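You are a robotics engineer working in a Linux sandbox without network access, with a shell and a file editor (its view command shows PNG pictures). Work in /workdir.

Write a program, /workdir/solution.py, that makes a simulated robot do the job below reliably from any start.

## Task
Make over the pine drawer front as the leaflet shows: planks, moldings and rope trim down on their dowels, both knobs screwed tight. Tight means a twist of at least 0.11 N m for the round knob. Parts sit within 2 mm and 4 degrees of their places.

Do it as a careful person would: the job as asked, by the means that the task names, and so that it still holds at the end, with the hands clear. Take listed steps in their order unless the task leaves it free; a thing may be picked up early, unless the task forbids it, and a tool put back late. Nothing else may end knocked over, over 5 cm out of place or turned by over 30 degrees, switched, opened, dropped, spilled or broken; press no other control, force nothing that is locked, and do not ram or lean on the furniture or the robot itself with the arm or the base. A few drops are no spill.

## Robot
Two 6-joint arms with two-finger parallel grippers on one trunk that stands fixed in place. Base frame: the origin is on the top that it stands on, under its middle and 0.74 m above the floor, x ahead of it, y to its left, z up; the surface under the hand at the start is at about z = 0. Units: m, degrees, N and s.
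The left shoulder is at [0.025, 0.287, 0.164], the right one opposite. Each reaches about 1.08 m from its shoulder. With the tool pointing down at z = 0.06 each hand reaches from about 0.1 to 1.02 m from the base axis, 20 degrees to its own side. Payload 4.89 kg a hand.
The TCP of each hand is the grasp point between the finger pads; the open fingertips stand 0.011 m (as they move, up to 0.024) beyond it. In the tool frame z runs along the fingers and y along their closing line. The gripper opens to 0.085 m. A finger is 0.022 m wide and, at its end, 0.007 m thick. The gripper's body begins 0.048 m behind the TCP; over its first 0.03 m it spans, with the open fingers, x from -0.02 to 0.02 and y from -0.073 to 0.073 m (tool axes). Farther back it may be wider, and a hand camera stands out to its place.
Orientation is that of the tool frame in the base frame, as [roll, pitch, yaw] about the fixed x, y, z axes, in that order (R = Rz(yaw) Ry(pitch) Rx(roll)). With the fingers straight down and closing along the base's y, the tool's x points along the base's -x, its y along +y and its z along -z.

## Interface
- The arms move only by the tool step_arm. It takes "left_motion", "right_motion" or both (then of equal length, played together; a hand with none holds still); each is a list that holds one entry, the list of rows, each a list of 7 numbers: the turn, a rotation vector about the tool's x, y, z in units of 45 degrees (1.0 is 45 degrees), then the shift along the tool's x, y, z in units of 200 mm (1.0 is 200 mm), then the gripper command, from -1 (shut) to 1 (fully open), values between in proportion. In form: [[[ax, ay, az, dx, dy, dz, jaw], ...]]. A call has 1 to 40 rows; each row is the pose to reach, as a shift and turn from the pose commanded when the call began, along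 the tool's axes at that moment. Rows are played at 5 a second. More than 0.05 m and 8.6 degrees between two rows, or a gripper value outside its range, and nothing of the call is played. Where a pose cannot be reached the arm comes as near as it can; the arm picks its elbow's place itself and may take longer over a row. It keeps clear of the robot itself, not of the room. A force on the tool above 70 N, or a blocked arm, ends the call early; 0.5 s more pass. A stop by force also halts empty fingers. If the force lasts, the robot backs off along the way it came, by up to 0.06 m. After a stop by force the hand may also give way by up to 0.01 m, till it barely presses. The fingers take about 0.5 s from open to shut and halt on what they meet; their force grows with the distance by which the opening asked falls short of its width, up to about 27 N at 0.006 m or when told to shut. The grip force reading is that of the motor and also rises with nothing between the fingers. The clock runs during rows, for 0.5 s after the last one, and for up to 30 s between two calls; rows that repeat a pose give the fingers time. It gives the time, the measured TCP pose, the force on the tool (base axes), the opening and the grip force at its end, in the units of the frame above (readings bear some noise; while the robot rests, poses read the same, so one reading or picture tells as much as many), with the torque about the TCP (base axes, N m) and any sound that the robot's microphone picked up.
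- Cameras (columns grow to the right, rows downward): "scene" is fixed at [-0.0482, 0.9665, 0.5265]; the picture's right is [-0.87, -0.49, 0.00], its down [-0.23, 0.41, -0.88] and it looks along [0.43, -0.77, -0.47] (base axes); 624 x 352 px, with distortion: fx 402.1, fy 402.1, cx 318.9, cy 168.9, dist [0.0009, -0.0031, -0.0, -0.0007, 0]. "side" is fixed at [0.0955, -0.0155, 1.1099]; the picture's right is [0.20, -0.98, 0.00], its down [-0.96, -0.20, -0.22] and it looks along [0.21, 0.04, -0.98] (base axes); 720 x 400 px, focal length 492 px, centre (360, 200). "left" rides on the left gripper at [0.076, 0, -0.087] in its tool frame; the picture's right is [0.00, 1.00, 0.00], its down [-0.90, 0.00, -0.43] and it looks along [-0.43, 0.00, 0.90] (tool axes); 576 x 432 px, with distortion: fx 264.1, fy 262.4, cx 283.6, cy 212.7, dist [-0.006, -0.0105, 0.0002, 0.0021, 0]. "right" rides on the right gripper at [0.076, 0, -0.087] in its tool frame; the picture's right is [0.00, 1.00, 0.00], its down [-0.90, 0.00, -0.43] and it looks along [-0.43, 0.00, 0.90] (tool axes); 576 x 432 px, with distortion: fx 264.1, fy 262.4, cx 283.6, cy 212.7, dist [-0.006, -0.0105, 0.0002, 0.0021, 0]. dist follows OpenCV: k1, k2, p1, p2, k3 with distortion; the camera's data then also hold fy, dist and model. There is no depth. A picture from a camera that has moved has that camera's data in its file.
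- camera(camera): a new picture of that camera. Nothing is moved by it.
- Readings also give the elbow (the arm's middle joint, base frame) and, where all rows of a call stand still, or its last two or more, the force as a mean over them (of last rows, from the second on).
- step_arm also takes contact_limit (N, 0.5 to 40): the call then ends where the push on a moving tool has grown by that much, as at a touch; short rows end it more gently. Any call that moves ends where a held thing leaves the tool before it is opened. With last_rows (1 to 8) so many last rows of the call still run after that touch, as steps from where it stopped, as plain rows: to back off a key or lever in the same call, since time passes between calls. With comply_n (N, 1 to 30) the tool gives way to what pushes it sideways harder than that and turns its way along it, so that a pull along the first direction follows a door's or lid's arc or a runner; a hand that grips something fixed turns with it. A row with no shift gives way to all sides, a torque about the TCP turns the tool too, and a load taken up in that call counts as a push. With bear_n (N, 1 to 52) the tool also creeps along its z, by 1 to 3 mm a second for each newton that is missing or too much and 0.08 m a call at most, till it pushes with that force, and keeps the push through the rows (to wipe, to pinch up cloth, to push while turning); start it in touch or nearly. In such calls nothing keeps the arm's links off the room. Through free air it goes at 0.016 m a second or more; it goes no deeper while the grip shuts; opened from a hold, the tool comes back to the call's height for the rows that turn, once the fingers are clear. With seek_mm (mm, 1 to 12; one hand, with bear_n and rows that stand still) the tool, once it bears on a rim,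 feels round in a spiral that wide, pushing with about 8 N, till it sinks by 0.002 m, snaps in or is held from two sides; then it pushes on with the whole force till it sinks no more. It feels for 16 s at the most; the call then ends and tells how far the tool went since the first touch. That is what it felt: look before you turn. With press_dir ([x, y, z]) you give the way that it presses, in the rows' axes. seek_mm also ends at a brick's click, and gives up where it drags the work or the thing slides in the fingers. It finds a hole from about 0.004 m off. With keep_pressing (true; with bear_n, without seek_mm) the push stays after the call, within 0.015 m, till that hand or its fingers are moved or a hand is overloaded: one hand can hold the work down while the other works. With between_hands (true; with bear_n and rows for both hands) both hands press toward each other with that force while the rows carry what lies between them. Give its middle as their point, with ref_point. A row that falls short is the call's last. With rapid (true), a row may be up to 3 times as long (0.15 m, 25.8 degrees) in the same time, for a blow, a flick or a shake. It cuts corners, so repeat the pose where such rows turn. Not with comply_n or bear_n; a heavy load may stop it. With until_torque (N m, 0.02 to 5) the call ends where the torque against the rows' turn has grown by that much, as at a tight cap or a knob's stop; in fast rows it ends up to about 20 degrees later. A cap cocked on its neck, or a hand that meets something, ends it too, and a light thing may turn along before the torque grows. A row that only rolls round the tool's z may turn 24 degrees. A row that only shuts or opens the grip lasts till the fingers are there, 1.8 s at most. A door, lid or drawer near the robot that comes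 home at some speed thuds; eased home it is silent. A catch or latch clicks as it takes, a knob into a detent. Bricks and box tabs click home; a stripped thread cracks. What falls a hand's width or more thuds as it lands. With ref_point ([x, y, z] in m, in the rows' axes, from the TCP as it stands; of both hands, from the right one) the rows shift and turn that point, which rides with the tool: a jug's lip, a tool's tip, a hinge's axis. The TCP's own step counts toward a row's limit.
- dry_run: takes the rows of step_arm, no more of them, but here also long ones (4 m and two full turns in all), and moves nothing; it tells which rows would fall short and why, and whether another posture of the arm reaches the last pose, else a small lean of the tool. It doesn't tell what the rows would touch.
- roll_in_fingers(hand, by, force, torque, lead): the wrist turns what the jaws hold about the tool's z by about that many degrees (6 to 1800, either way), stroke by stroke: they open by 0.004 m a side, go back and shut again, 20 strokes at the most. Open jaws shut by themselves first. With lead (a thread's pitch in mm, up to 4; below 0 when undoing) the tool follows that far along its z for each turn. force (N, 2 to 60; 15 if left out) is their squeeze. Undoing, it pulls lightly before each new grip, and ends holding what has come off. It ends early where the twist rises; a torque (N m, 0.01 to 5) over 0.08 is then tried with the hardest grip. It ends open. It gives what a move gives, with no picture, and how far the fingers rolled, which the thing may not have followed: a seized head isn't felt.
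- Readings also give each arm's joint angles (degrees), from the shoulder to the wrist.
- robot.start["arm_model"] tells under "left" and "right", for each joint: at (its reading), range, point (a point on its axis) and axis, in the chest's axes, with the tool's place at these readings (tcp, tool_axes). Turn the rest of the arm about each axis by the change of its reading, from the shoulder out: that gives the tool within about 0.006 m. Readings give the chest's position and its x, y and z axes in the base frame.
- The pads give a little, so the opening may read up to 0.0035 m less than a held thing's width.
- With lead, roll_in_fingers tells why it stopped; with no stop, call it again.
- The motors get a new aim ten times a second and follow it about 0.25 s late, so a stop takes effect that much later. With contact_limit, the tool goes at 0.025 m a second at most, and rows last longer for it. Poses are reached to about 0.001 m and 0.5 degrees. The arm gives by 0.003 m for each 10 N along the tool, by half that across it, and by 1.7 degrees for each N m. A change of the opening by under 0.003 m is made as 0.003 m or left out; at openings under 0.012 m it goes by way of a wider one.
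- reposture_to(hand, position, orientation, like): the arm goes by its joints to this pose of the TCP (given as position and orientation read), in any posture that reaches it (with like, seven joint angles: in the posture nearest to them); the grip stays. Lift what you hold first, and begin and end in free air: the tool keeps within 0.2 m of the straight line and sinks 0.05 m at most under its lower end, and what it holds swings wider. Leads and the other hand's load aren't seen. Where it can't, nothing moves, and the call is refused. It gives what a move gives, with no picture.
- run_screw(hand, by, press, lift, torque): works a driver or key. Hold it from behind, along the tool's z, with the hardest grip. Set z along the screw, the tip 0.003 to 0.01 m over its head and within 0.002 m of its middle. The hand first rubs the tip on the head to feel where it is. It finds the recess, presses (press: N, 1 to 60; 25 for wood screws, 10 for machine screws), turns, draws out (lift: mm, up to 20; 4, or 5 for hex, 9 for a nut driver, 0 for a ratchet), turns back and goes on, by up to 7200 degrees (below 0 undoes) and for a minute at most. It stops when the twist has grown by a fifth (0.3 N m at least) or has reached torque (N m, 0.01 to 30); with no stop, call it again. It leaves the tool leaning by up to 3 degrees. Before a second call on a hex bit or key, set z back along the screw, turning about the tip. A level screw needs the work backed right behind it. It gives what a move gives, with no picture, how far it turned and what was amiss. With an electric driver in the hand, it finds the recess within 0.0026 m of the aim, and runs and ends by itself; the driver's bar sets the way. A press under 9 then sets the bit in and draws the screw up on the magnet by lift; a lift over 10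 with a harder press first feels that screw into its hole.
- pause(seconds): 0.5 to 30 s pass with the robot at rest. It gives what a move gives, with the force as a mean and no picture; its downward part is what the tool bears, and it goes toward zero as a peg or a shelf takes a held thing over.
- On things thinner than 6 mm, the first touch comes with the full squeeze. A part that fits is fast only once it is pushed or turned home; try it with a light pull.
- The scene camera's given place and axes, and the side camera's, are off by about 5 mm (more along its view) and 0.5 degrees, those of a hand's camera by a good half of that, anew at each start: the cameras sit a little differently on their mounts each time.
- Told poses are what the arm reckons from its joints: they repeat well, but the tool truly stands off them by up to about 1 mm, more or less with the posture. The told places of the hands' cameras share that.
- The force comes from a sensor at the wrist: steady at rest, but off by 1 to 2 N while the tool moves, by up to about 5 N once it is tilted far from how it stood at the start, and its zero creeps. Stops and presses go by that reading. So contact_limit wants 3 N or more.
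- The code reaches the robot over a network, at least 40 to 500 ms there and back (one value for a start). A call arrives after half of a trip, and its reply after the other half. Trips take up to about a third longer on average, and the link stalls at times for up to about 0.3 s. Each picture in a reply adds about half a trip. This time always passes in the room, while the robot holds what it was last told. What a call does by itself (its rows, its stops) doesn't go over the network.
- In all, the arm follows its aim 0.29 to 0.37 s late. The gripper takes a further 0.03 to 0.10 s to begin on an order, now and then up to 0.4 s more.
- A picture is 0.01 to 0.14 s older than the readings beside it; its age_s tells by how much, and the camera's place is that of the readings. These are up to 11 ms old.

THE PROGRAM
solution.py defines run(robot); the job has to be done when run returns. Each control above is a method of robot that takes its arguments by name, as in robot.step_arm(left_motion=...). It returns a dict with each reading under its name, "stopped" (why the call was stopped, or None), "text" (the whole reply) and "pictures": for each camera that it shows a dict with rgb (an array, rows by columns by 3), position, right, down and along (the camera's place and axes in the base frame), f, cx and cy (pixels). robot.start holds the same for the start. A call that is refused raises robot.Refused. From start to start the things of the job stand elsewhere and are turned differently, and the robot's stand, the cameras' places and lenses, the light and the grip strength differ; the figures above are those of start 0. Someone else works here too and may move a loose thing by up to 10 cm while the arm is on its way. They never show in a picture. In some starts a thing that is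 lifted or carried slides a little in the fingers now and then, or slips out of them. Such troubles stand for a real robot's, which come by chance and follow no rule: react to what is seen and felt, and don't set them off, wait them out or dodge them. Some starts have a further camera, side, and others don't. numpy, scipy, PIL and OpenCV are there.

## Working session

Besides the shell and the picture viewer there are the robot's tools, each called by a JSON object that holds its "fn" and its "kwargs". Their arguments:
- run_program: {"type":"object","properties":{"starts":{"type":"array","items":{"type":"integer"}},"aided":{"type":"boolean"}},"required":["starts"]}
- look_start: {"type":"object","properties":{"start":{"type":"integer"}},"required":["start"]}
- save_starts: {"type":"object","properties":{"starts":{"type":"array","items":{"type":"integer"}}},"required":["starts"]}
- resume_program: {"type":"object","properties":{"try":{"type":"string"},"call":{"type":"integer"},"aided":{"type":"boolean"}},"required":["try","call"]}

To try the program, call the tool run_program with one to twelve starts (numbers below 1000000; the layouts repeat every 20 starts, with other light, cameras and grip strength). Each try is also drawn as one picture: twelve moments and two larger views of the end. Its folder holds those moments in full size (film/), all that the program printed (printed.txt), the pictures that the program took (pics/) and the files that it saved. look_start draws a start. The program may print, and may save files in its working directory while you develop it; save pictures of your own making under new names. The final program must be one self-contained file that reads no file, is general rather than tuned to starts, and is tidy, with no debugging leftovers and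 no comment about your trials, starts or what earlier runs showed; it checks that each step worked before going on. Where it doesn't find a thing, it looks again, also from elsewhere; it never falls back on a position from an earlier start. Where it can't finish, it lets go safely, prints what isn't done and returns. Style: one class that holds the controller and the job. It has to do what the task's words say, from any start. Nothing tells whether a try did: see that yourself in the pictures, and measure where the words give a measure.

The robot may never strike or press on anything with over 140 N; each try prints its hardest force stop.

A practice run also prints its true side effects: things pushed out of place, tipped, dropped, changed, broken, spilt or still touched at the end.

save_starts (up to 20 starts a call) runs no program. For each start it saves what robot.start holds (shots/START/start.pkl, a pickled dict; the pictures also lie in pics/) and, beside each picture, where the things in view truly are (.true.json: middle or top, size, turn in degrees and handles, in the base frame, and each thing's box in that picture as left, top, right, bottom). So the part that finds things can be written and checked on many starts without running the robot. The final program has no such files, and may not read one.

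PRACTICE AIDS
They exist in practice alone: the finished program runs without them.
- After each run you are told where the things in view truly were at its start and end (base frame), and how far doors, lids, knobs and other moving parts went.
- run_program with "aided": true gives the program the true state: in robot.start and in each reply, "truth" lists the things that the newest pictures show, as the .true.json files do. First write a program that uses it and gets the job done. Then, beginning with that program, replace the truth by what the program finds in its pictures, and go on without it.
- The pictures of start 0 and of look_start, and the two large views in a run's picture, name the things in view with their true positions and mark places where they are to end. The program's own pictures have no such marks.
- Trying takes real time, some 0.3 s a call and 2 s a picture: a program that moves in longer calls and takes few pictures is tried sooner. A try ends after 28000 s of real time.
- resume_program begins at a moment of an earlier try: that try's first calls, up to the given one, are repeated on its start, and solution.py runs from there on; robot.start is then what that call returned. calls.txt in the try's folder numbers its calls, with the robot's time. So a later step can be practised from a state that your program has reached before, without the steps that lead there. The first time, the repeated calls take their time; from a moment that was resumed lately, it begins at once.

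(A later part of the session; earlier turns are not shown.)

```bash
cd /workdir; cat dev/v_core.py; cat dev/ctl0.py
```

```text
"""Makes over the pine drawer front: planks, moldings, rope trim and knobs."""
import math
from types import SimpleNamespace

import cv2
import numpy as np
from scipy.spatial.transform import Rotation

# ---------------------------------------------------------------- the kit
# A pose is [x, y, z, roll, pitch, yaw] (m, degrees). Every thing has its origin in the
# middle of its underside, with x along its length. A molding's long edge is on its -y side.

BOARD_TOP = 0.009
FRONT_SIZE = (0.340, 0.166, 0.018)
DOWEL = ((0.003, 0.0), (0.003, 0.0055), (0.0018, 0.008))   # (radius, height): foot, shoulder, tip
STUD = ((0.003, 0.0), (0.003, 0.0192), (0.0023, 0.020))


def prism(length, profile, mitred=False):
    """Corners of a bar with this (y, z) profile."""
    edge = min(y for y, _ in profile)
    return np.array([(side * (length / 2 - mitred * (y - edge)), y, z)
                     for y, z in profile for side in (-1, 1)])


def block(length, width, height):
    return prism(length, [(s * width / 2, z) for s in (-1, 1) for z in (0, height)])


def ring(radius, height, count=24):
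    angle = np.linspace(0, 2 * np.pi, count, endpoint=False)
    return np.c_[radius * np.cos(angle), radius * np.sin(angle), np.full(count, height)]


MOLDING = [(-0.011, 0), (-0.011, 0.014), (-0.009, 0.0162), (-0.006, 0.017), (0.006, 0.0157),
           (0.011, 0.0135), (0.011, 0)]
ROPE = [(-0.007, 0), (-0.007, 0.011), (-0.003, 0.0152), (0, 0.016), (0.003, 0.0152), (0.007, 0.011),
        (0.007, 0)]
KNOB = [(0.0115, 0.0215), (0.018, 0.0235), (0.018, 0.0285), (0.013, 0.033), (0.004, 0.035)]
KINDS = {
    'front': SimpleNamespace(size=FRONT_SIZE, corners=block(*FRONT_SIZE)),
    'dark plank': SimpleNamespace(size=(0.295, 0.0343, 0.012), corners=block(0.295, 0.0343, 0.012)),
    'drilled plank': SimpleNamespace(size=(0.295, 0.0343, 0.012), corners=block(0.295, 0.0343, 0.012)),
    'long molding': SimpleNamespace(size=(0.339, 0.022, 0.017), corners=prism(0.339, MOLDING, True)),
    'short molding': SimpleNamespace(size=(0.149, 0.022, 0.017), corners=prism(0.149, MOLDING, True)),
    'rope trim': SimpleNamespace(size=(0.340, 0.014, 0.016), corners=prism(0.340, ROPE)),
    'knob': SimpleNamespace(size=(0.036, 0.036, 0.035), corners=np.vstack([ring(r, z) for r, z in KNOB])),
}

FACE = prism(0.3396, [(-0.0828, 0.0177), (0.0828, 0.0177)])   # the drawer front's top face

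# Places on the drawer front, in the leaflet's order: kind, x, y, yaw, pin, distance of its two pins.
PLACES = [
    ('dark plank', 0, 0.0433, 0, DOWEL, 0.115),
    ('dark plank', 0, -0.0273, 0, DOWEL, 0.115),
    ('drilled plank', 0, 0.008, 0, STUD, 0.085),
    ('long molding', 0, 0.072, 180, DOWEL, 0.100),
    ('long molding', 0, -0.056, 0, DOWEL, 0.100),
    ('short molding', -0.159, 0.008, -90, DOWEL, 0.035),
    ('short molding', 0.159, 0.008, 90, DOWEL, 0.035),
    ('rope trim', 0, -0.0756, 0, DOWEL, 0.060),
]


# ---------------------------------------------------------------- geometry

def matrix(pose):
    frame = np.eye(4)
    frame[:3, :3] = Rotation.from_euler('xyz', pose[3:], degrees=True).as_matrix()
    frame[:3, 3] = pose[:3]
    return frame


def pose_of(frame):
    return np.r_[frame[:3, 3], Rotation.from_matrix(frame[:3, :3]).as_euler('xyz', degrees=True)]


def carry(frame, points):
    return np.asarray(points, float) @ frame[:3, :3].T + frame[:3, 3]


def wrap(angle, period=360.0):
    return (angle + period / 2) % period - period / 2


def fingertip(opening):
    """How far the fingertips stand beyond the TCP; the fingers swing on an arc."""
    return math.sqrt(0.05715 ** 2 - (opening / 2 - 0.0062) ** 2) - 0.03305


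def gripper_blocks(opening):
    """Convex pieces, in the tool frame, that hide what lies behind them from the hand's camera."""
    tip, half = fingertip(opening), opening / 2
    pieces = [[(x, y, z) for x in (-0.019, 0.019) for y in (-0.04, 0.04) for z in (-0.075, -0.05)]]
    for side in (-1, 1):
        pad = [(half, tip), (half + 0.013, tip), (half + 0.018, tip - 0.04), (half, tip - 0.04)]
        links = [(half + 0.004, tip - 0.036), (half + 0.034, tip - 0.038), (0.072, -0.075), (0.01, -0.075)]
        pieces.append([(x, side * y, z) for x in (-0.012, 0.012) for y, z in pad])
        pieces.append([(x, side * y, z) for x in (-0.016, 0.016) for y, z in links])
    return [np.array(piece) for piece in pieces]


# ---------------------------------------------------------------- pictures

def project(view, points):
    """Pixels of points in the base frame."""
    local = (np.asarray(points, float) - view.camera[:3, 3]) @ view.camera[:3, :3]
    depth = np.maximum(local[..., 2], 0.004)
    x, y = local[..., 0] / depth, local[..., 1] / depth
    k1, k2, p1, p2, k3 = view.dist
    r = np.minimum(x * x + y * y, 2.5)
    gain = 1 + r * (k1 + r * (k2 + r * k3))
    near = r < 2.5
    return np.stack([view.fx * (x * gain + near * (2 * p1 * x * y + p2 * (r + 2 * x * x))) + view.cx,
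                     view.fy * (y * gain + near * (2 * p2 * x * y + p1 * (r + 2 * y * y))) + view.cy], -1)


def sample(image, pixels):
    pixels = np.asarray(pixels, np.float32)
    return cv2.remap(image, pixels[..., 0], pixels[..., 1], cv2.INTER_LINEAR, borderMode=cv2.BORDER_REPLICATE)


def balanced(rgb):
    """The picture with its colour cast taken out, going by the green work board."""
    image = rgb.astype(np.float32)
    red, green, blue = np.log(cv2.blur(image, (5, 5))[::3, ::3] + 2).transpose(2, 0, 1)
    board = (green - (red + blue) / 2 > 0.085) & (green - red > 0.06) & (green > math.log(30))
    if board.sum() > 300:
        image *= np.exp([np.median((green - red)[board]) - 0.18, 0, np.median((green - blue)[board]) - 0.11],
                        dtype=np.float32)
    return image


def greenness(image):
    """Positive on the work board, about zero on grey and negative on wood."""
    return image[..., 1] - 0.7 * image[..., 0] - 0.3 * image[..., 2]


def cover(view, pieces, margin=0):
    """Mask of the pixels that these convex pieces cover."""
    mask = np.zeros(view.image.shape[:2], np.uint8)
    for piece in pieces:
        hull = cv2.convexHull(np.clip(project(view, piece), -8000, 8000).round().astype(np.int32))
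        cv2.fillConvexPoly(mask, hull, 1)
    if margin:
        kernel = cv2.getStructuringElement(cv2.MORPH_ELLIPSE, (2 * abs(margin) + 1,) * 2)
        mask = cv2.dilate(mask, kernel) if margin > 0 else cv2.erode(mask, kernel)
    return mask > 0


def in_sight(hidden, pixels, border=3):
    height, width = hidden.shape
    col, row = np.round(pixels).astype(int).T
    inside = (col >= border) & (col < width - border) & (row >= border) & (row < height - border)
    return inside & ~hidden[np.clip(row, 0, height - 1), np.clip(col, 0, width - 1)]


def outline(view, corners, frame, spacing=3.0):
    """Points on the outline of a convex body (its own frame), their pixels and outward normals."""
    pixels = project(view, carry(frame, corners))
    order = cv2.convexHull(pixels.astype(np.float32), returnPoints=False)[:, 0]
    points, runs = [], []
    for a, b in zip(order, np.roll(order, -1)):
        length = min(np.linalg.norm(pixels[b] - pixels[a]), 1500)
        count = int(length / spacing + 0.6)
        share = (np.arange(count) + 0.5) / max(count, 1)
        points.append(corners[a] + share[:, None] * (corners[b] - corners[a]))
        runs.append(np.tile(corners[b] - corners[a], (count, 1)))
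    points, runs = np.vstack(points), np.vstack(runs)
    at = project(view, carry(frame, points))
    along = project(view, carry(frame, points + 1e-3 * runs)) - at
    along /= np.linalg.norm(along, axis=1, keepdims=True) + 1e-12
    return points, at, np.c_[along[:, 1], -along[:, 0]]


def find_edges(view, at, normals, reach, on_board):
    """Offset along each normal of the best edge near it (pixels), and that edge's strength."""
    steps = np.arange(-reach - 2, reach + 2.01, 0.5)
    tangents = np.c_[-normals[:, 1], normals[:, 0]]
    lines = at[:, None] + steps[None, :, None] * normals[:, None]
    colours = np.mean([sample(view.image, lines + s * tangents[:, None]) for s in (-1.5, -0.5, 0.5, 1.5)], 0)
    colours = cv2.GaussianBlur(colours, (5, 1), 1.0)
    change = colours[:, 4:] - colours[:, :-4]
    level = (colours[:, 4:, 1] + colours[:, :-4, 1]) / 2 + 25
    if on_board:
        slope = greenness(change)
    else:
        slope = np.sqrt(greenness(change) ** 2 + (0.3 * change.mean(2)) ** 2
                        + (0.3 * (change[..., 0] - change[..., 2])) ** 2)
    steps = steps[2:-2]
    best = np.argmax(slope * np.exp(-0.5 * (steps / (1.2 * reach)) ** 2), 1)
    inner = np.clip(best, 1, len(steps) - 2)
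    rows = np.arange(len(at))
    before, peak, after = slope[rows, inner - 1], slope[rows, inner], slope[rows, inner + 1]
    fine = np.clip(0.5 * (after - before) / np.maximum(2 * peak - before - after, 1e-6), -1, 1)
    return steps[inner] + 0.5 * fine, np.where(best == inner, peak / level[rows, inner], 0)


def find_pin(view, frame, shape, reach):
    """Pixel of the tip of a dowel or stud expected at this frame, and how well it matches (0 to 1)."""
    circles = [project(view, carry(frame, ring(r, z))) for r, z in shape]
    low, high = np.floor(np.vstack(circles).min(0)) - 3, np.ceil(np.vstack(circles).max(0)) + 3
    width, height = (high - low + 1).astype(int)
    zoom = 5
    labels = np.zeros((height * zoom, width * zoom), np.uint8)
    for label, points in enumerate((np.vstack(circles[:2]), np.vstack(circles[1:]), circles[2]), 1):
        hull = cv2.convexHull(np.round(((points - low + 0.5) * zoom - 0.5) * 16).astype(np.int32))
        cv2.fillConvexPoly(labels, hull, label, cv2.LINE_8, 4)
    ys, xs = np.mgrid[:height * zoom, :width * zoom].astype(np.float32) / zoom
    shades = [(labels == label) * ramp for label in range(4)
              for ramp in (np.float32(1), xs - width / 2, ys - height / 2)[:1 if label == 3 else 3]]
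    shades = [cv2.resize(cv2.GaussianBlur(s, (0, 0), 0.6 * zoom), (width, height), interpolation=cv2.INTER_AREA)
              for s in shades]
    near = cv2.dilate(cv2.resize(labels, (width, height), interpolation=cv2.INTER_NEAREST),
                      cv2.getStructuringElement(cv2.MORPH_ELLIPSE, (5, 5))) > 0
    pixels = np.argwhere(near)[:, ::-1] + low
    with_pin = np.linalg.qr(np.array([s[near] for s in shades], float).T)[0]
    without = np.linalg.qr(np.c_[np.ones(len(pixels)), pixels - pixels.mean(0)])[0]
    shift = np.zeros(2)
    for span, step in ((reach, 1.0), (0.75, 0.25), (0.2, 0.1)):
        grid = np.arange(-span, span + 1e-6, step)
        shifts = np.stack(np.meshgrid(grid, grid), -1).reshape(-1, 2) + shift
        where = (pixels[None] + shifts[:, None]).astype(np.float32)
        seen = cv2.remap(view.image, where[..., 0], where[..., 1], cv2.INTER_CUBIC,
                         borderMode=cv2.BORDER_REPLICATE).astype(float).transpose(0, 2, 1)
        total = (seen ** 2).sum((1, 2))
        match = 1 - (total - ((seen @ with_pin) ** 2).sum((1, 2))) / (total - ((seen @ without) ** 2).sum((1, 2)) + 1)
        shift = shifts[np.argmax(match)]
    return project(view, carry(frame, [0, 0, shape[2][1]])) + shift, match.max()


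def observe(view, frame, bodies, pins=(), hiders=(), reach=3, on_board=True):
    """Measures the outline of convex bodies and the pins that ride on this frame.

    Gives points in that frame, the pixels where they were seen, the directions in which those
    pixels count, weights, and how many outline points were looked for.
    """
    hidden = view.gripper | cover(view, hiders, 3)
    points, pixels, normals, weights, tried = [np.zeros((0, 3))], [np.zeros((0, 2))], [np.zeros((0, 2))], [[]], 0
    for index, corners in enumerate(bodies):
        others = [carry(frame, b) for k, b in enumerate(bodies) if k != index]
        on_body, at, outward = outline(view, corners, frame)
        keep = in_sight(hidden, at)
        if others:
            keep &= in_sight(cover(view, others), at + outward)
        if keep.any():
            offset, strength = find_edges(view, at[keep], outward[keep], reach, on_board)
            good = strength > 0.018
            tried += keep.sum()
            points.append(on_body[keep][good])
            pixels.append((at[keep] + offset[:, None] * outward[keep])[good])
            normals.append(outward[keep][good])
            weights.append(np.minimum(strength[good] / 0.05, 1))
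    for place, shape in pins:
        pin = frame @ matrix(np.r_[place, 0, 0, 0])
        if in_sight(hidden, project(view, carry(pin, np.vstack([ring(0.004, z, 6) for _, z in shape]))), 4).all():
            pixel, match = find_pin(view, pin, shape, reach)
            if match > 0.75:
                points.append(np.tile(np.add(place, [0, 0, shape[2][1]]), (2, 1)))
                pixels.append(np.tile(pixel, (2, 1)))
                normals.append(np.eye(2))
                weights.append([PIN_WEIGHT] * 2)
    return SimpleNamespace(points=np.vstack(points), pixels=np.vstack(pixels), normals=np.vstack(normals),
                           weights=np.concatenate(weights), tried=tried)


PIN_WEIGHT = 12.0


def misses(view, frame, seen):
    return ((project(view, carry(frame, seen.points)) - seen.pixels) * seen.normals).sum(1)


def robust_solve(residuals, start, prior, spread, weights, scales):
    """Least squares that sheds outliers; spread is how far each value may stray from its prior (0: fixed)."""
    values = np.array(start, float)
    free = np.flatnonzero(spread)
    unit = np.asarray(spread, float)[free]
    for scale in scales:
        error = residuals(values)
        slopes = np.array([(residuals(values + np.eye(len(values))[k] * u * 1e-3) - error) / 1e-3
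                           for k, u in zip(free, unit)]).T
        weight = weights / (1 + (error / scale) ** 2) ** 2
        normal = slopes.T @ (slopes * weight[:, None]) + np.eye(len(free))
        values[free] -= unit * np.linalg.solve(normal, slopes.T @ (error * weight) + (values - prior)[free] / unit)
    doubt = np.zeros(len(values))
    doubt[free] = unit * np.sqrt(np.diag(np.linalg.inv(normal)))
    return values, doubt


FLAT = (0.02, 0.02, 0, 0, 0, 10)


def fit_pose(views, pose, bodies, spread=FLAT, pins=(), hiders=(), reaches=(8, 4, 2), on_board=True):
    """Refines a pose so that the thing's outline and pins fall where the pictures show them."""
    prior = np.array(pose, float)
    pose = prior.copy()
    for reach in reaches:
        seen = [observe(v, matrix(pose), bodies, pins if reach <= 4 else (), hiders, reach, on_board) for v in views]
        weights = np.concatenate([s.weights for s in seen])
        if len(weights) < 10:
            return SimpleNamespace(pose=prior, doubt=np.array(spread, float), share=0.0, pins=0, seen=seen)

        def residuals(values):
            return np.concatenate([misses(v, matrix(values), s) for v, s in zip(views, seen)])
        pose, doubt = robust_solve(residuals, pose, prior, spread, weights, [2 * reach, reach, reach / 2, reach / 2])
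< truncated lines 307-316 >
...([x, y, FRONT_SIZE[2], 0, 0, yaw])
    return [(carry(frame, [side * distance, 0, 0]), shape) for side in (-1, 1)]


def make_view(picture, tool, mount, opening):
    """A picture of a hand's camera, placed by the hand's pose and the camera's mount."""
    view = SimpleNamespace(image=balanced(picture['rgb']), tool=tool, camera=tool @ mount, opening=opening,
                           fx=picture['f'], fy=picture.get('fy', picture['f']), cx=picture['cx'], cy=picture['cy'],
                           dist=np.asarray(picture.get('dist', np.zeros(5)), float))
    view.gripper = cover(view, [carry(tool, piece) for piece in gripper_blocks(opening)], 4)
    return view


def fit_mount(views, mount, front, told):
    """Finds how a hand's camera sits on its mount, from several views of the bare drawer front."""
    pins = [pin for place in PLACES for pin in pins_of(place)]
    bodies = [FACE]
    values = np.r_[pose_of(np.linalg.inv(told) @ mount), front]
    prior = np.r_[np.zeros(6), front]
    spread = [0.003, 0.003, 0.006, 0.3, 0.3, 0.3, 0.02, 0.02, 0.001, 0.1, 0.1, 5]
    seen = []
    for view in views:
        view.camera = view.tool @ mount
        own = fit_pose([view], front, bodies, (0.01, 0.01, 0.006, 0.5, 0.5, 3), pins, reaches=(16, 8, 4, 2))
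        seen.append(own.seen[0])

    def residuals(trial):
        for view in views:
            view.camera = view.tool @ told @ matrix(trial[:6])
        return np.concatenate([misses(v, matrix(trial[6:]), s) for v, s in zip(views, seen)])
    weights = np.concatenate([s.weights for s in seen])
    values, _ = robust_solve(residuals, values, prior, spread, 0.05 * weights, [30, 15, 8, 4, 2, 1.5, 1.5, 1.5])
    error = residuals(values)
    shares = [np.mean(np.abs(misses(v, matrix(values[6:]), s)) < 1.2) if len(s.weights) else 0.0
              for v, s in zip(views, seen)]
    return told @ matrix(values[:6]), values[6:], shares

import pickle
DOWN = np.diag([-1.0, 1.0, -1.0, 1.0])
def tool_frame(pose): return matrix(pose) @ DOWN
def shifted(pose, x=0, y=0, z=0):
    a = math.radians(pose[5])
    return np.add(pose, [x * math.cos(a) - y * math.sin(a), x * math.sin(a) + y * math.cos(a), z, 0, 0, 0])
def mm(p): return np.round(np.asarray(p)*[1e3,1e3,1e3,1,1,1],2).tolist()

class Job:
    def __init__(self, robot):
        self.robot = robot; self.reading = robot.start
        self.aim = {}; self.jaw = {}; self.told = {}; self.mount = {}; self.shots=[]
        for hand in ('left', 'right'):
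            self.aim[hand] = np.zeros(6); self.aim[hand] = self.where(hand); self.jaw[hand] = 0.085
            self.told[hand]=np.eye(4); self.told[hand][:3,:3]=Rotation.from_matrix(np.c_[[0,1,0],[-0.9026,0,-0.4305],[-0.4305,0,0.9026]]).as_matrix(); self.told[hand][:3,3]=[0.0765,0,-0.087]
            self.mount[hand]=self.told[hand]
        self.seated=[]
    def tool(self, hand):
        return matrix(np.r_[self.reading[hand + '_position'], self.reading[hand + '_orientation']])
    def where(self, hand):
        pose = pose_of(self.tool(hand) @ DOWN)
        pose[5] = self.aim[hand][5] + wrap(pose[5] - self.aim[hand][5])
        return pose
    def move(self, hand, *stops, opening=None, step=0.035, rest=1, **options):
        if opening is not None: self.jaw[hand] = opening
        here, path = self.aim[hand], []
        for stop in stops:
            change = np.asarray(stop, float) - here
            count = max(math.ceil(max(np.linalg.norm(change[:3]) / step, np.linalg.norm(change[3:]) / 7.5)), 1)
            path += [here + change * k / count for k in range(1, count + 1)]
            here = path[-1]
        path += [here] * rest
        while path:
            part, path = path[:22], path[22:]
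            back = np.linalg.inv(tool_frame(self.aim[hand]))
            rows = [back @ tool_frame(pose) for pose in part]
            jaw = float(np.clip(2 * self.jaw[hand] / 0.085 - 1, -1, 1))
            rows = [(Rotation.from_matrix(r[:3, :3]).as_rotvec(degrees=True) / 45).tolist() + (r[:3, 3] / 0.2).tolist() + [jaw] for r in rows]
            self.reading = self.robot.step_arm(**{hand + '_motion': [rows]}, **options)
            self.aim[hand] = part[-1]
            if self.reading['stopped']:
                self.aim[hand] = self.where(hand)
                print('   STOP',self.reading['stopped'][:120])
                return False
        error = self.where(hand) - self.aim[hand]
        big=np.linalg.norm(error[:3]) > 0.003 or np.abs(error[3:]).max() > 1.5
        if big: print('   SHORT',mm(error),self.reading['text'][-200:])
        if big or (stops and not options): self.aim[hand] = self.aim[hand] + error * (1 if big else 0.3)
        return True
    def settle(self, hand, pose):
        self.move(hand, pose)
        for _ in range(4):
            error = self.where(hand) - pose
            if np.abs(error[:2]).max() < 0.0003 and np.abs(error[3:]).max() < 0.16: break
            self.aim[hand] = self.aim[hand] + 0.5 * error
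            self.move(hand, shifted(pose, z=0.003), pose)
    def look(self, hand, tag=''):
        r=self.robot.camera(camera=hand)
        self.truth=r.get('truth',[])
        self.shots.append(dict(hand=hand,tag=tag,pic=r['pictures'][hand],mount=self.mount[hand],read={k:v for k,v in self.reading.items() if k not in('pictures','text')},truth=r.get('truth')))
        return make_view(r['pictures'][hand], self.tool(hand), self.mount[hand], self.reading[hand + '_opening'])
    def log(self,hand,msg):
        r=self.reading; print(f"[{r['time']}] {msg}",mm(self.where(hand)),'F',r[hand+'_wrist_force'],'T',r[hand+'_torque'],'o',r[hand+'_opening'],r[hand+'_grasp_force'],[l for l in r['text'].split('\n') if 'sound' in l or 'hear' in l or 'click' in l] or '')
    def tr(self,kind,near):
        c=[t for t in self.truth if t['name'].endswith(kind)]
        if not c: return None
        t=min(c,key=lambda t:np.linalg.norm(np.array(t['centre'][:2])-near[:2])); return t['centre'],t['yaw'],t['tilt'],t['foot_top_z']
    def heading(self,hand,p):
        s=1 if hand=='left' else -1; d=np.array(p[:2])-[0.06,0.42*s]
        return math.degrees(math.atan2(d[1],d[0])+s*math.asin(min(0.133/np.linalg.norm(d),1)))
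    def yaw_for(self,hand,p,yaw):
        h=self.heading(hand,p); return h+wrap(yaw-h)
    def park(self,hand):
        s=1 if hand=='left' else -1
        a=self.aim[hand].copy(); a[2]=max(a[2],0.16)
        self.move(hand,a,[0.38,0.36*s,0.24,0,0,0],opening=0.085)
    def calibrate(self,hand):
        c=self.front; V=[]
        for dy,yaw,z,lean,dx in((0,0,0.165,25,0.05),(-0.1,0,0.095,0,0.02),(-0.07,90,0.095,0,0),(0.07,-90,0.095,0,0),(0.1,0,0.095,0,0.02)):
            self.move(hand,[c[0]+dx,c[1]+dy,z,0,lean,yaw],opening=0.085,rest=2); V.append(self.look(hand,'cal'))
        self.mount[hand],self.front,sh=fit_mount(V,self.mount[hand],self.front,self.told[hand])
        print('mount',hand,mm(pose_of(np.linalg.inv(self.told[hand])@self.mount[hand])),mm(self.front),np.round(sh,2))
        self.front[3:5]=0; self.front[2]=BOARD_TOP
    def place_frame(self,place): return matrix([place[1],place[2],FRONT_SIZE[2],0,0,place[3]])
    def see_front(self,hand,hiders=()):
        v=self.look(hand,'front')
        pins=[p for pl in PLACES if pl not in self.seated for p in pins_of(pl)]
        hid=list(hiders)+[carry(matrix(self.front)@self.place_frame(pl),KINDS[pl[0]].corners) for pl in self.seated]
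        f=fit_pose([v],self.front,[FACE],(0.002,0.002,0,0,0,1),pins,hid)
        print('   front',mm(f.pose),'doubt',mm(f.doubt),round(f.share,2),f.pins,len(f.seen[0].weights))
        self.front=f.pose
        return v
    def touch(self,hand,pose,depth,limit=4):
        self.move(hand,pose)
        self.move(hand,shifted(pose,z=-depth),step=0.002,rest=0,contact_limit=limit)
        return self.where(hand)[2]+0
    def part(self,hand,place,pose,t):
        kind=place[0]; K=KINDS[kind]; L,W,H=K.size
        goal=pose_of(matrix(self.front)@self.place_frame(place))
        turn=wrap(goal[5]-pose[5],360 if 'molding' in kind else 180)
        opts=[]
        for flip in(0,180):
            y=self.yaw_for(hand,pose,pose[5]+flip)
            for tn in ((turn,) if 'molding' in kind else (turn,turn+180,turn-180)):
                opts.append((max(abs(y-self.heading(hand,pose)),abs(y+tn-self.heading(hand,goal)))+0.1*abs(tn),y,tn))
        _,yaw,turn=min(opts)
        tip=fingertip(W)
        at=lambda p,z:np.array([p[0],p[1],p[2]+z+tip,0,0,yaw+wrap(p[5]-yaw,180)])
        up=self.aim[hand].copy(); up[2]=max(up[2],0.12)
        V=[]
        for x in ((L/2-0.01,0) if L>0.2 else (0,)):
            self.move(hand,*([up] if not V else []),shifted(at(pose,0.065),x),opening=0.07,rest=2); V.append(self.look(hand,'pick '+kind))
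        f=fit_pose(V,pose,[K.corners],reaches=(14,8,4,2)); print(kind,'seen',mm(f.pose),mm(f.doubt),round(f.share,2),self.tr(kind,pose)); pose=f.pose
        self.move(hand,at(pose,H+0.008),opening=W+0.012)
        self.settle(hand,at(pose,t))
        self.move(hand,opening=0,rest=3); self.log(hand,'gripped')
        v=self.look(hand,'grip '+kind)
        grip=self.where(hand); guess=pose.copy(); 
        f=fit_pose([v],pose,[K.corners],(0.0005,0.0005,0,0,0,1),reaches=(6,3,2)); 
        held=np.linalg.inv(matrix(grip))@matrix(f.pose); print('   in hand',mm(pose_of(held)),round(f.share,2),'before',mm(pose_of(np.linalg.inv(matrix(grip))@matrix(pose))))
        h=pose_of(np.linalg.inv(matrix(grip))@matrix(pose)); h[1]=0; h[3:5]=0; h[5]=180*round(h[5]/180); held=matrix(h)
        self.move(hand,shifted(grip,z=0.06),step=0.02); self.log(hand,'lifted')
        v=self.look(hand,'lift '+kind)
        f=fit_pose([v],pose_of(matrix(self.where(hand))@held),[K.corners],(0.001,0.001,0.002,0,2,1),reaches=(6,3,2),on_board=False)
        print('   lifted in hand',mm(pose_of(np.linalg.inv(matrix(self.where(hand)))@matrix(f.pose))),round(f.share,2),self.tr(kind,pose))
        def over(z):
            g=pose_of(matrix(self.front)@self.place_frame(place)); g[2]+=z
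            if 'molding' not in kind: g[5]+=180*round(wrap(yaw+turn+h[5]-g[5])/180)
            p=pose_of(matrix(g)@np.linalg.inv(held)); p[5]=yaw+turn+wrap(p[5]-yaw-turn); return p
        self.move(hand,shifted(over(0.055),-0.07 if L>0.2 else 0),rest=2)
        self.see_front(hand,[carry(matrix(self.where(hand))@held,K.corners)])
        pin=place[4][2][1]
        self.move(hand,over(pin+0.02))
        self.settle(hand,over(pin+0.004)); self.log(hand,'hover')
        v=self.look(hand,'hover '+kind)
        f=fit_pose([v],pose_of(matrix(self.where(hand))@held),[K.corners],(0.001,0.001,0.002,0,2,1),reaches=(6,3,2),on_board=False)
        print('   hover in hand',mm(pose_of(np.linalg.inv(matrix(self.where(hand)))@matrix(f.pose))),round(f.share,2),self.tr(kind,over(0)),'goal',mm(over(0)))
        self.move(hand,over(-0.002),step=0.002,rest=0,contact_limit=5); self.log(hand,'down; h=%.1f'%((self.where(hand)[2]-over(0)[2])*1000))
        self.look(hand,'down '+kind); print('   ',self.tr(kind,over(0)))
        self.move(hand,opening=W+0.008,rest=2); self.log(hand,'released')
        self.move(hand,over(0.06)); self.look(hand,'released '+kind); print('   ',self.tr(kind,over(0)))
        base=over(0); base[2]=BOARD_TOP+FRONT_SIZE[2]+H+fingertip(0)
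        self.move(hand,opening=0,rest=1)
        for x in ((0,) if place[4] is STUD else (0,place[5],-place[5])):
            self.move(hand,shifted(base,x,z=0.02),shifted(base,x,z=0.01))
            self.move(hand,shifted(base,x,z=-0.004),step=0.002,rest=0,contact_limit=4); self.log(hand,'touch; h=%.1f'%((self.where(hand)[2]-base[2])*1000))
            self.move(hand,rest=5,bear_n=20); self.log(hand,'press; h=%.1f'%((self.where(hand)[2]-base[2])*1000))
            self.aim[hand]=self.where(hand)
            self.move(hand,shifted(base,x,z=0.02))
        self.move(hand,over(0.07),opening=0.07); self.look(hand,'pressed '+kind); print('   ',self.tr(kind,over(0)),self.tr('front',self.front))
        self.seated.append(place)
    def knob(self,hand,pose,side):
        K=KINDS['knob']; tip=fingertip(0.036); yaw=90
        at=lambda p,z:np.array([p[0],p[1],p[2]+z+tip,0,0,yaw])
        up=self.aim[hand].copy(); up[2]=max(up[2],0.12)
        self.move(hand,up,at(pose,0.07),opening=0.06,rest=2); f=fit_pose([self.look(hand,'pick knob')],pose,[K.corners],(0.02,0.02,0,0,0,0),reaches=(14,8,4,2)); pose=f.pose
        print('knob',mm(pose),f.share,self.tr('knob',pose))
        self.move(hand,at(pose,0.04),opening=0.05); self.settle(hand,at(pose,0.018)); self.move(hand,opening=0,rest=3); self.log(hand,'gripped')
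        self.move(hand,at(pose,0.08)); yaw=0
        stud=lambda:carry(matrix(self.front),[side*0.085,0.008,0.038])
        self.move(hand,shifted(at(stud(),0.018+0.02),0.04),rest=2)
        v=self.look(hand,'stud'); px,m=find_pin(v,matrix(np.r_[stud()-[0,0,0.008],0,0,0]),((0.003,0),(0.003,0.0072),(0.0023,0.008)),5); print('   stud',px-project(v,stud()),m)
        self.settle(hand,at(stud(),0.018+0.004)); self.look(hand,'hover knob'); print('   ',self.tr('knob',stud()),stud())
        self.move(hand,at(stud(),0.018-0.009),step=0.002,rest=0,contact_limit=4); self.log(hand,'down h=%.1f'%((self.where(hand)[2]-at(stud(),0.018)[2])*1000))
        self.look(hand,'down knob'); print('   ',self.tr('knob',stud()))
        for k in range(4):
            self.reading=self.robot.roll_in_fingers(hand=hand,by=720,force=20,torque=0.16,lead=1.0)
            print(self.reading['text'][self.reading['text'].find('chest axes'):], {k:v for k,v in self.reading.items() if not k.startswith(('left','right','chest','text','truth'))})
            self.log(hand,'rolled h=%.1f'%((self.where(hand)[2]-at(stud(),0.018)[2])*1000)); self.look(hand,'rolled'); print('   ',self.tr('knob',stud()))
        self.aim[hand]=self.where(hand); self.move(hand,shifted(self.aim[hand],z=0.06),opening=0.055)
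    def run(self):
        T=self.robot.start['truth']
        g=lambda n:sorted([np.array([*t['centre'][:2],BOARD_TOP,0,0,t['yaw']]) for t in T if t['name'].endswith(n)],key=lambda p:p[0]+p[1])
        self.front=g('front')[0]
        for h in('left','right'):
            a=self.aim[h].copy(); a[0]=0.42; self.move(h,a); self.park(h)
        self.calibrate('right'); self.park('right'); self.calibrate('left')
        self.part('left',PLACES[0],g('dark plank')[0],0.003)
        self.part('left',PLACES[1],g('dark plank')[1],0.003)
        self.part('left',PLACES[2],g('drilled plank')[0],0.006)
        self.park('left')
        self.part('right',PLACES[3],g('long molding')[1],0.009)
        self.part('right',PLACES[4],g('long molding')[0],0.009)
        self.part('right',PLACES[5],g('short molding')[1],0.009)
        self.part('right',PLACES[6],g('short molding')[0],0.009)
        self.part('right',PLACES[7],g('rope trim')[0],0.012)
        self.knob('right',g('knob')[1],-1)
        self.knob('right',g('knob')[0],1)
        self.park('right')
def run(robot):
    j=Job(robot)
    try: j.run()
    finally: pickle.dump(j.shots,open('shots.pkl','wb'))
```

```bash
cd /workdir; cat runs/005_start1/printed.txt | grep -v -e 'chest' -e 'joints allow' -e SHORT | cut -c1-420 | sed -n '150,300p'; sed -n 300,320p dev/v_core.py; ls runs/005_start1; cat dev/dbg.py dev/mont.py
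```

```text
[425.5] press; h=11.8 [298.9, -76.8, 79.6, 0.3, -0.4, -3.3] F [1.1, -0.7, 20.6] T [0.19, 0.04, -0.01] o 0.0 34.3 
   STOP stopped in row 8 (right hand): the force on the tool changed by as much as was asked; the commanded pose now lies on the
[430.5] touch; h=0.6 [333.0, -79.2, 68.4, 0.1, 0.1, -2.8] F [-0.1, -0.1, 0.9] T [0.02, -0.03, 0.01] o 0.0 33.1 
[432.3] press; h=0.3 [333.0, -79.2, 68.1, 0.1, 0.0, -2.8] F [-4.6, -3.4, 20.0] T [-0.03, 0.05, 0.0] o 0.0 33.2 
   STOP stopped in row 8 (right hand): the force on the tool changed by as much as was asked; the commanded pose now lies on the
[437.3] touch; h=0.4 [263.1, -75.7, 68.2, -0.4, 0.0, -2.8] F [0.3, -0.4, 0.9] T [0.06, 0.04, 0.0] o 0.0 34.1 
[439.1] press; h=0.1 [263.2, -75.7, 67.9, -0.3, 0.0, -2.8] F [-3.8, -4.3, 20.3] T [-0.04, 0.14, -0.01] o 0.0 32.6 
    ([0.297, -0.078, 0.036], -3.0, 0, [0.027, 0.044]) ([0.298, 0.081, 0.028], -93.0, 0, [0.009, 0.047])
rope trim seen [328.06, -266.45, 9.0, 0.0, 0.0, -2.97] [18.99, 0.97, 0.0, 0.0, 0.0, 0.03] 0.86 ([0.344, -0.267, 0.017], -3.0, 0, [0.009, 0.025])
[452.1] gripped [328.3, -266.6, 45.1, 0.0, 0.0, -2.6] F [0.4, -0.6, 2.3] T [0.1, 0.23, -0.01] o 0.0079 42.4 
   in hand [-0.24, -0.02, -36.1, -0.0, 0.0, 0.09] 0.86 before [-0.24, 0.14, -36.1, -0.0, 0.0, -0.37]
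[454.1] lifted [328.2, -266.4, 105.4, 0.0, 0.0, -2.6] F [-0.4, -0.2, -0.3] T [0.03, -0.04, -0.02] o 0.0079 42.9 
   lifted in hand [-0.24, -0.5, -37.32, 0.0, -1.54, -0.36] 0.93 ([0.344, -0.267, 0.077], -3.0, 0, [0.069, 0.085])
   front [297.99, 81.6, 9.0, 0.0, 0.0, -92.9] doubt [2.0, 2.0, 0.0, 0.0, 0.0, 1.0] 0.0 0 0
[466.6] hover [222.7, 86.4, 75.6, 0.0, 0.0, 87.3] F [-0.5, -0.4, -0.2] T [0.06, -0.06, -0.01] o 0.0079 42.5 
   hover in hand [-0.21, -1.59, -29.89, 0.0, 0.34, 0.47] 0.78 ([0.223, 0.102, 0.047], 87.0, 0, [0.039, 0.055]) goal [222.5, 85.68, 63.1, 0.0, 0.0, 87.1]
   STOP stopped in row 6 (right hand): the force on the tool changed by as much as was asked; the commanded pose now lies on the
[468.8] down; h=6.8 [223.0, 85.7, 69.9, 0.0, 0.0, 87.3] F [-0.3, 0.0, 0.3] T [0.03, -0.05, 0.0] o 0.0079 43.1 
    ([0.223, 0.102, 0.042], 87.0, 0, [0.034, 0.05])
[470.4] released [223.0, 85.6, 69.8, 0.0, 0.0, 86.8] F [-0.3, -0.7, -0.4] T [0.1, -0.04, -0.01] o 0.0216 0.1 
    ([0.223, 0.102, 0.042], 87.0, 0, [0.034, 0.05])
   STOP stopped in row 4 (right hand): the force on the tool changed by as much as was asked; the commanded pose now lies on the
[476.3] touch; h=7.2 [222.5, 86.0, 74.0, 0.0, 0.0, 86.8] F [-0.5, -0.5, 0.9] T [0.07, -0.07, 0.0] o 0.0 33.1 
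[478.1] press; h=7.0 [222.5, 86.0, 73.8, -0.1, -0.1, 86.8] F [-2.7, -5.2, 18.4] T [0.02, 0.02, 0.0] o 0.0 32.5 
   STOP stopped in row 4 (right hand): the force on the tool changed by as much as was asked; the commanded pose now lies on the
[482.4] touch; h=7.4 [225.7, 145.7, 74.2, 0.4, 0.3, 86.7] F [-0.4, -0.8, 1.4] T [0.09, -0.06, 0.0] o 0.0 33.2 
[484.2] press; h=7.1 [225.8, 145.9, 73.9, 0.4, 0.3, 86.7] F [-2.8, -5.2, 19.8] T [-0.1, 0.01, -0.01] o 0.0 33.7 
   STOP stopped in row 4 (right hand): the force on the tool changed by as much as was asked; the commanded pose now lies on the
[488.9] touch; h=7.0 [219.1, 25.5, 73.8, 0.1, -0.1, 87.1] F [0.1, 0.1, 1.2] T [-0.02, 0.0, 0.0] o 0.0 34.7 
[490.7] press; h=6.9 [219.8, 25.9, 73.7, -0.1, -0.1, 87.0] F [-0.6, -4.2, 18.8] T [-0.03, -0.07, -0.06] o 0.0 32.9 
    ([0.223, 0.102, 0.042], 88.0, 0, [0.034, 0.05]) ([0.298, 0.082, 0.028], -93.0, 0, [0.009, 0.047])
knob [416.72, -145.3, 9.0, 0.0, 0.0, -93.0] 0.660377358490566 ([0.415, -0.145, 0.026], -93.0, 0, [0.009, 0.044])
[507.1] gripped [416.4, -145.0, 50.1, -0.1, 0.2, 89.8] F [-0.2, -0.2, 0.0] T [0.02, -0.03, -0.01] o 0.036 42.8 
   stud [0.75 0.75] 0.9540113244239351
    ([0.308, 0.166, 0.073], 169.0, 0, [0.055, 0.091]) [0.31028307 0.16608785 0.047     ]
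   STOP stopped in row 7 (right hand): the force on the tool changed by as much as was asked; the commanded pose now lies on the
[521.9] down h=-6.9 [310.2, 165.8, 81.0, 0.3, 0.4, -0.1] F [0.0, 0.0, 0.6] T [-0.02, 0.06, -0.01] o 0.0353 43.2 
    ([0.308, 0.165, 0.062], 169.0, 0, [0.045, 0.08])
fingers rolled: 720.0
strokes: 6 {'stopped': None, 'time': 577.7, 'fingers rolled': 720.0, 'strokes': 6, 'pictures': {}}
[577.7] rolled h=-7.7 [309.1, 165.9, 80.2, 0.5, 0.2, -0.3] F [0.5, 0.0, 0.2] T [0.0, 0.07, 0.0] o 0.0521 0.0 
    ([0.308, 0.165, 0.06], 168.0, 0, [0.043, 0.078])
fingers rolled: 720.0
strokes: 6 {'stopped': None, 'time': 633.8, 'fingers rolled': 720.0, 'strokes': 6, 'pictures': {}}
[633.8] rolled h=-9.1 [308.6, 165.6, 78.8, 0.6, 0.1, -0.2] F [-0.3, -0.2, 0.1] T [0.03, -0.05, -0.01] o 0.0521 0.1 
    ([0.307, 0.165, 0.058], 168.0, 0, [0.041, 0.076])
fingers rolled: 720.0
strokes: 6 {'stopped': None, 'time': 689.6, 'fingers rolled': 720.0, 'strokes': 6, 'pictures': {}}
[689.6] rolled h=-10.0 [307.4, 166.5, 77.9, 0.9, -0.0, -0.2] F [-0.1, -0.4, -0.5] T [0.06, 0.0, 0.01] o 0.0521 0.0 
    ([0.307, 0.165, 0.056], 167.0, 0, [0.039, 0.074])
fingers rolled: 0.0
strokes: 2
stopped: the twist at the wrist rose to the torque asked for {'stopped': 'the twist at the wrist rose to the torque asked for', 'time': 703.3, 'fingers rolled': 0.0, 'strokes': 2, 'pictures': {}}
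[703.3] rolled h=-9.8 [307.4, 166.0, 78.1, 0.7, 0.0, -9.9] F [-0.2, 0.3, -0.9] T [-0.04, -0.02, 0.0] o 0.0521 0.0 
    ([0.306, 0.166, 0.056], 156.0, 0, [0.039, 0.074])
knob [412.99, -207.39, 9.0, 0.0, 0.0, -93.0] 0.9056603773584906 ([0.412, -0.207, 0.026], -93.0, 0, [0.009, 0.044])
[715.0] gripped [413.1, -207.6, 50.6, 0.1, 0.0, 90.1] F [0.1, -0.3, -0.4] T [0.05, -0.02, 0.0] o 0.036 42.1 
   stud [-0.25 -0.9 ] 0.955685688134317
    ([0.303, -0.004, 0.108], 168.0, 3, [0.09, 0.127]) [ 0.30166879 -0.00369376  0.047     ]
[724.3] down h=-9.0 [302.2, -3.3, 78.9, 0.1, 0.0, -0.1] F [-0.5, -0.5, 0.0] T [0.07, -0.08, 0.01] o 0.0331 35.4 
    ([0.303, -0.004, 0.096], 168.0, 3, [0.077, 0.114])
fingers rolled: 110.0
strokes: 2
stopped: the grip shut on nothing {'stopped': 'the grip shut on nothing', 'time': 745.3, 'fingers rolled': 110.0, 'strokes': 2, 'pictures': {}}
[745.3] rolled h=-12.9 [301.1, -3.5, 75.0, -0.5, 0.0, 69.9] F [-0.6, -0.5, 0.5] T [0.09, -0.08, 0.0] o 0.0 34.8 
    ([0.343, -0.022, 0.059], 3.0, 158, [0.035, 0.082])
fingers rolled: 0.0
strokes: 0
stopped: the jaws are shut, and hold nothing {'stopped': 'the jaws are shut, and hold nothing', 'time': 747.8, 'fingers rolled': 0.0, 'strokes': 0, 'pictures': {}}
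[747.8] rolled h=-12.9 [301.1, -3.5, 75.0, -0.5, 0.0, 69.9] F [-0.4, -0.2, 0.4] T [0.04, -0.05, 0.0] o 0.0 34.6 
    ([0.343, -0.022, 0.059], 3.0, 158, [0.035, 0.082])
fingers rolled: 0.0
strokes: 0
stopped: the jaws are shut, and hold nothing {'stopped': 'the jaws are shut, and hold nothing', 'time': 750.3, 'fingers rolled': 0.0, 'strokes': 0, 'pictures': {}}
[750.3] rolled h=-12.8 [301.1, -3.5, 75.1, -0.5, 0.0, 69.9] F [-0.5, -0.4, 0.2] T [0.06, -0.07, 0.01] o 0.0 35.4 
    ([0.343, -0.022, 0.059], 3.0, 158, [0.035, 0.082])
fingers rolled: 0.0
strokes: 0
stopped: the jaws are shut, and hold nothing {'stopped': 'the jaws are shut, and hold nothing', 'time': 752.8, 'fingers rolled': 0.0, 'strokes': 0, 'pictures': {}}
[752.8] rolled h=-12.8 [301.1, -3.5, 75.1, -0.5, 0.0, 69.9] F [-0.3, -0.2, 0.0] T [0.04, -0.04, 0.0] o 0.0 34.5 
    ([0.343, -0.022, 0.059], 3.0, 158, [0.035, 0.082])
        weights = np.concatenate([s.weights for s in seen])
        if len(weights) < 10:
            return SimpleNamespace(pose=prior, doubt=np.array(spread, float), share=0.0, pins=0, seen=seen)

        def residuals(values):
            return np.concatenate([misses(v, matrix(values), s) for v, s in zip(views, seen)])
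        pose, doubt = robust_solve(residuals, pose, prior, spread, weights, [2 * reach, reach, reach / 2, reach / 2])
    close = np.abs(residuals(pose)) < 1.2
    is_pin = weights > 1
    return SimpleNamespace(pose=pose, doubt=doubt, share=(close & ~is_pin).sum() / max(sum(s.tried for s in seen), 1),
                           pins=int(close[is_pin].reshape(-1, 2).all(1).sum()), seen=seen)


def pins_of(place):
    """The two pins of a place, in the drawer front's frame."""
    _, x, y, yaw, shape, distance = place
    frame = matrix([x, y, FRONT_SIZE[2], 0, 0, yaw])
    return [(carry(frame, [side * distance, 0, 0]), shape) for side in (-1, 1)]


def make_view(picture, tool, mount, opening):
calls.txt
film
film.png
pics
printed.txt
shots.pkl
solution.py
from v_core import *
import pickle, json
np.set_printoptions(precision=4,suppress=True,linewidth=200)
TOLD=np.eye(4); TOLD[:3,:3]=Rotation.from_matrix(np.c_[[0,1,0],[-0.9026,0,-0.4305],[-0.4305,0,0.9026]]).as_matrix(); TOLD[:3,3]=[0.0765,0,-0.087]
def view_of(s,mount=TOLD):
    h=s['hand'];st=s['read']
    return make_view(s['pic'],matrix(np.r_[st[h+'_position'],st[h+'_orientation']]),mount,st[h+'_opening'])
def draw(view,items=(),seen=(),k=2,gain=1.5,mask=True):
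    im=np.clip(view.image*gain,0,255).astype(np.uint8)[...,::-1]
    im=cv2.resize(im,None,fx=k,fy=k,interpolation=cv2.INTER_CUBIC)
    P=lambda p:tuple(int(x) for x in np.round(((p+0.5)*k-0.5)*16))
    if mask:
        cs,_=cv2.findContours(cv2.resize(view.gripper.astype(np.uint8),None,fx=k,fy=k),cv2.RETR_LIST,cv2.CHAIN_APPROX_SIMPLE); cv2.drawContours(im,cs,-1,(255,100,0),1)
    for corners,pose in items:
        _,at,_=outline(view,corners,matrix(pose),4)
        for p in at:
            if np.abs(p).max()<2000: cv2.circle(im,P(p),8,(0,255,255),-1,cv2.LINE_AA,4)
    for s in seen:
        for p,w in zip(s.pixels,s.weights): cv2.circle(im,P(p),10 if w<=1 else 30,(0,0,255),-1 if w<=1 else 1,cv2.LINE_AA,4)
    return cv2.rotate(im,cv2.ROTATE_180)
def sheet(ims,cols,f='/workdir/pics/m1.png',sc=1):
    ims=list(ims)
    while len(ims)%cols: ims.append(ims[0]*0)
    a=np.vstack([np.hstack(ims[i:i+cols]) for i in range(0,len(ims),cols)])
    if sc!=1: a=cv2.resize(a,None,fx=sc,fy=sc,interpolation=cv2.INTER_AREA)
    cv2.imwrite(f,a)
import cv2,sys,numpy as np
# mont.py out cols scale rot files...
out,cols,sc,rot=sys.argv[1],int(sys.argv[2]),float(sys.argv[3]),int(sys.argv[4])
ims=[]
for f in sys.argv[5:]:
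    a=cv2.imread(f)
    if rot: a=cv2.rotate(a,cv2.ROTATE_180)
    a=cv2.resize(a,None,fx=sc,fy=sc,interpolation=cv2.INTER_CUBIC if sc>1 else cv2.INTER_AREA)
    cv2.putText(a,f.split('/')[-1][:-4],(4,14),0,0.45,(0,255,255),1)
    ims.append(a)
H=max(i.shape[0] for i in ims);W=max(i.shape[1] for i in ims)
ims=[np.pad(i,((0,H-i.shape[0]),(0,W-i.shape[1]),(0,0))) for i in ims]
while len(ims)%cols: ims.append(ims[0]*0)
cv2.imwrite(out,np.vstack([np.hstack(ims[i:i+cols]) for i in range(0,len(ims),cols)]))
```

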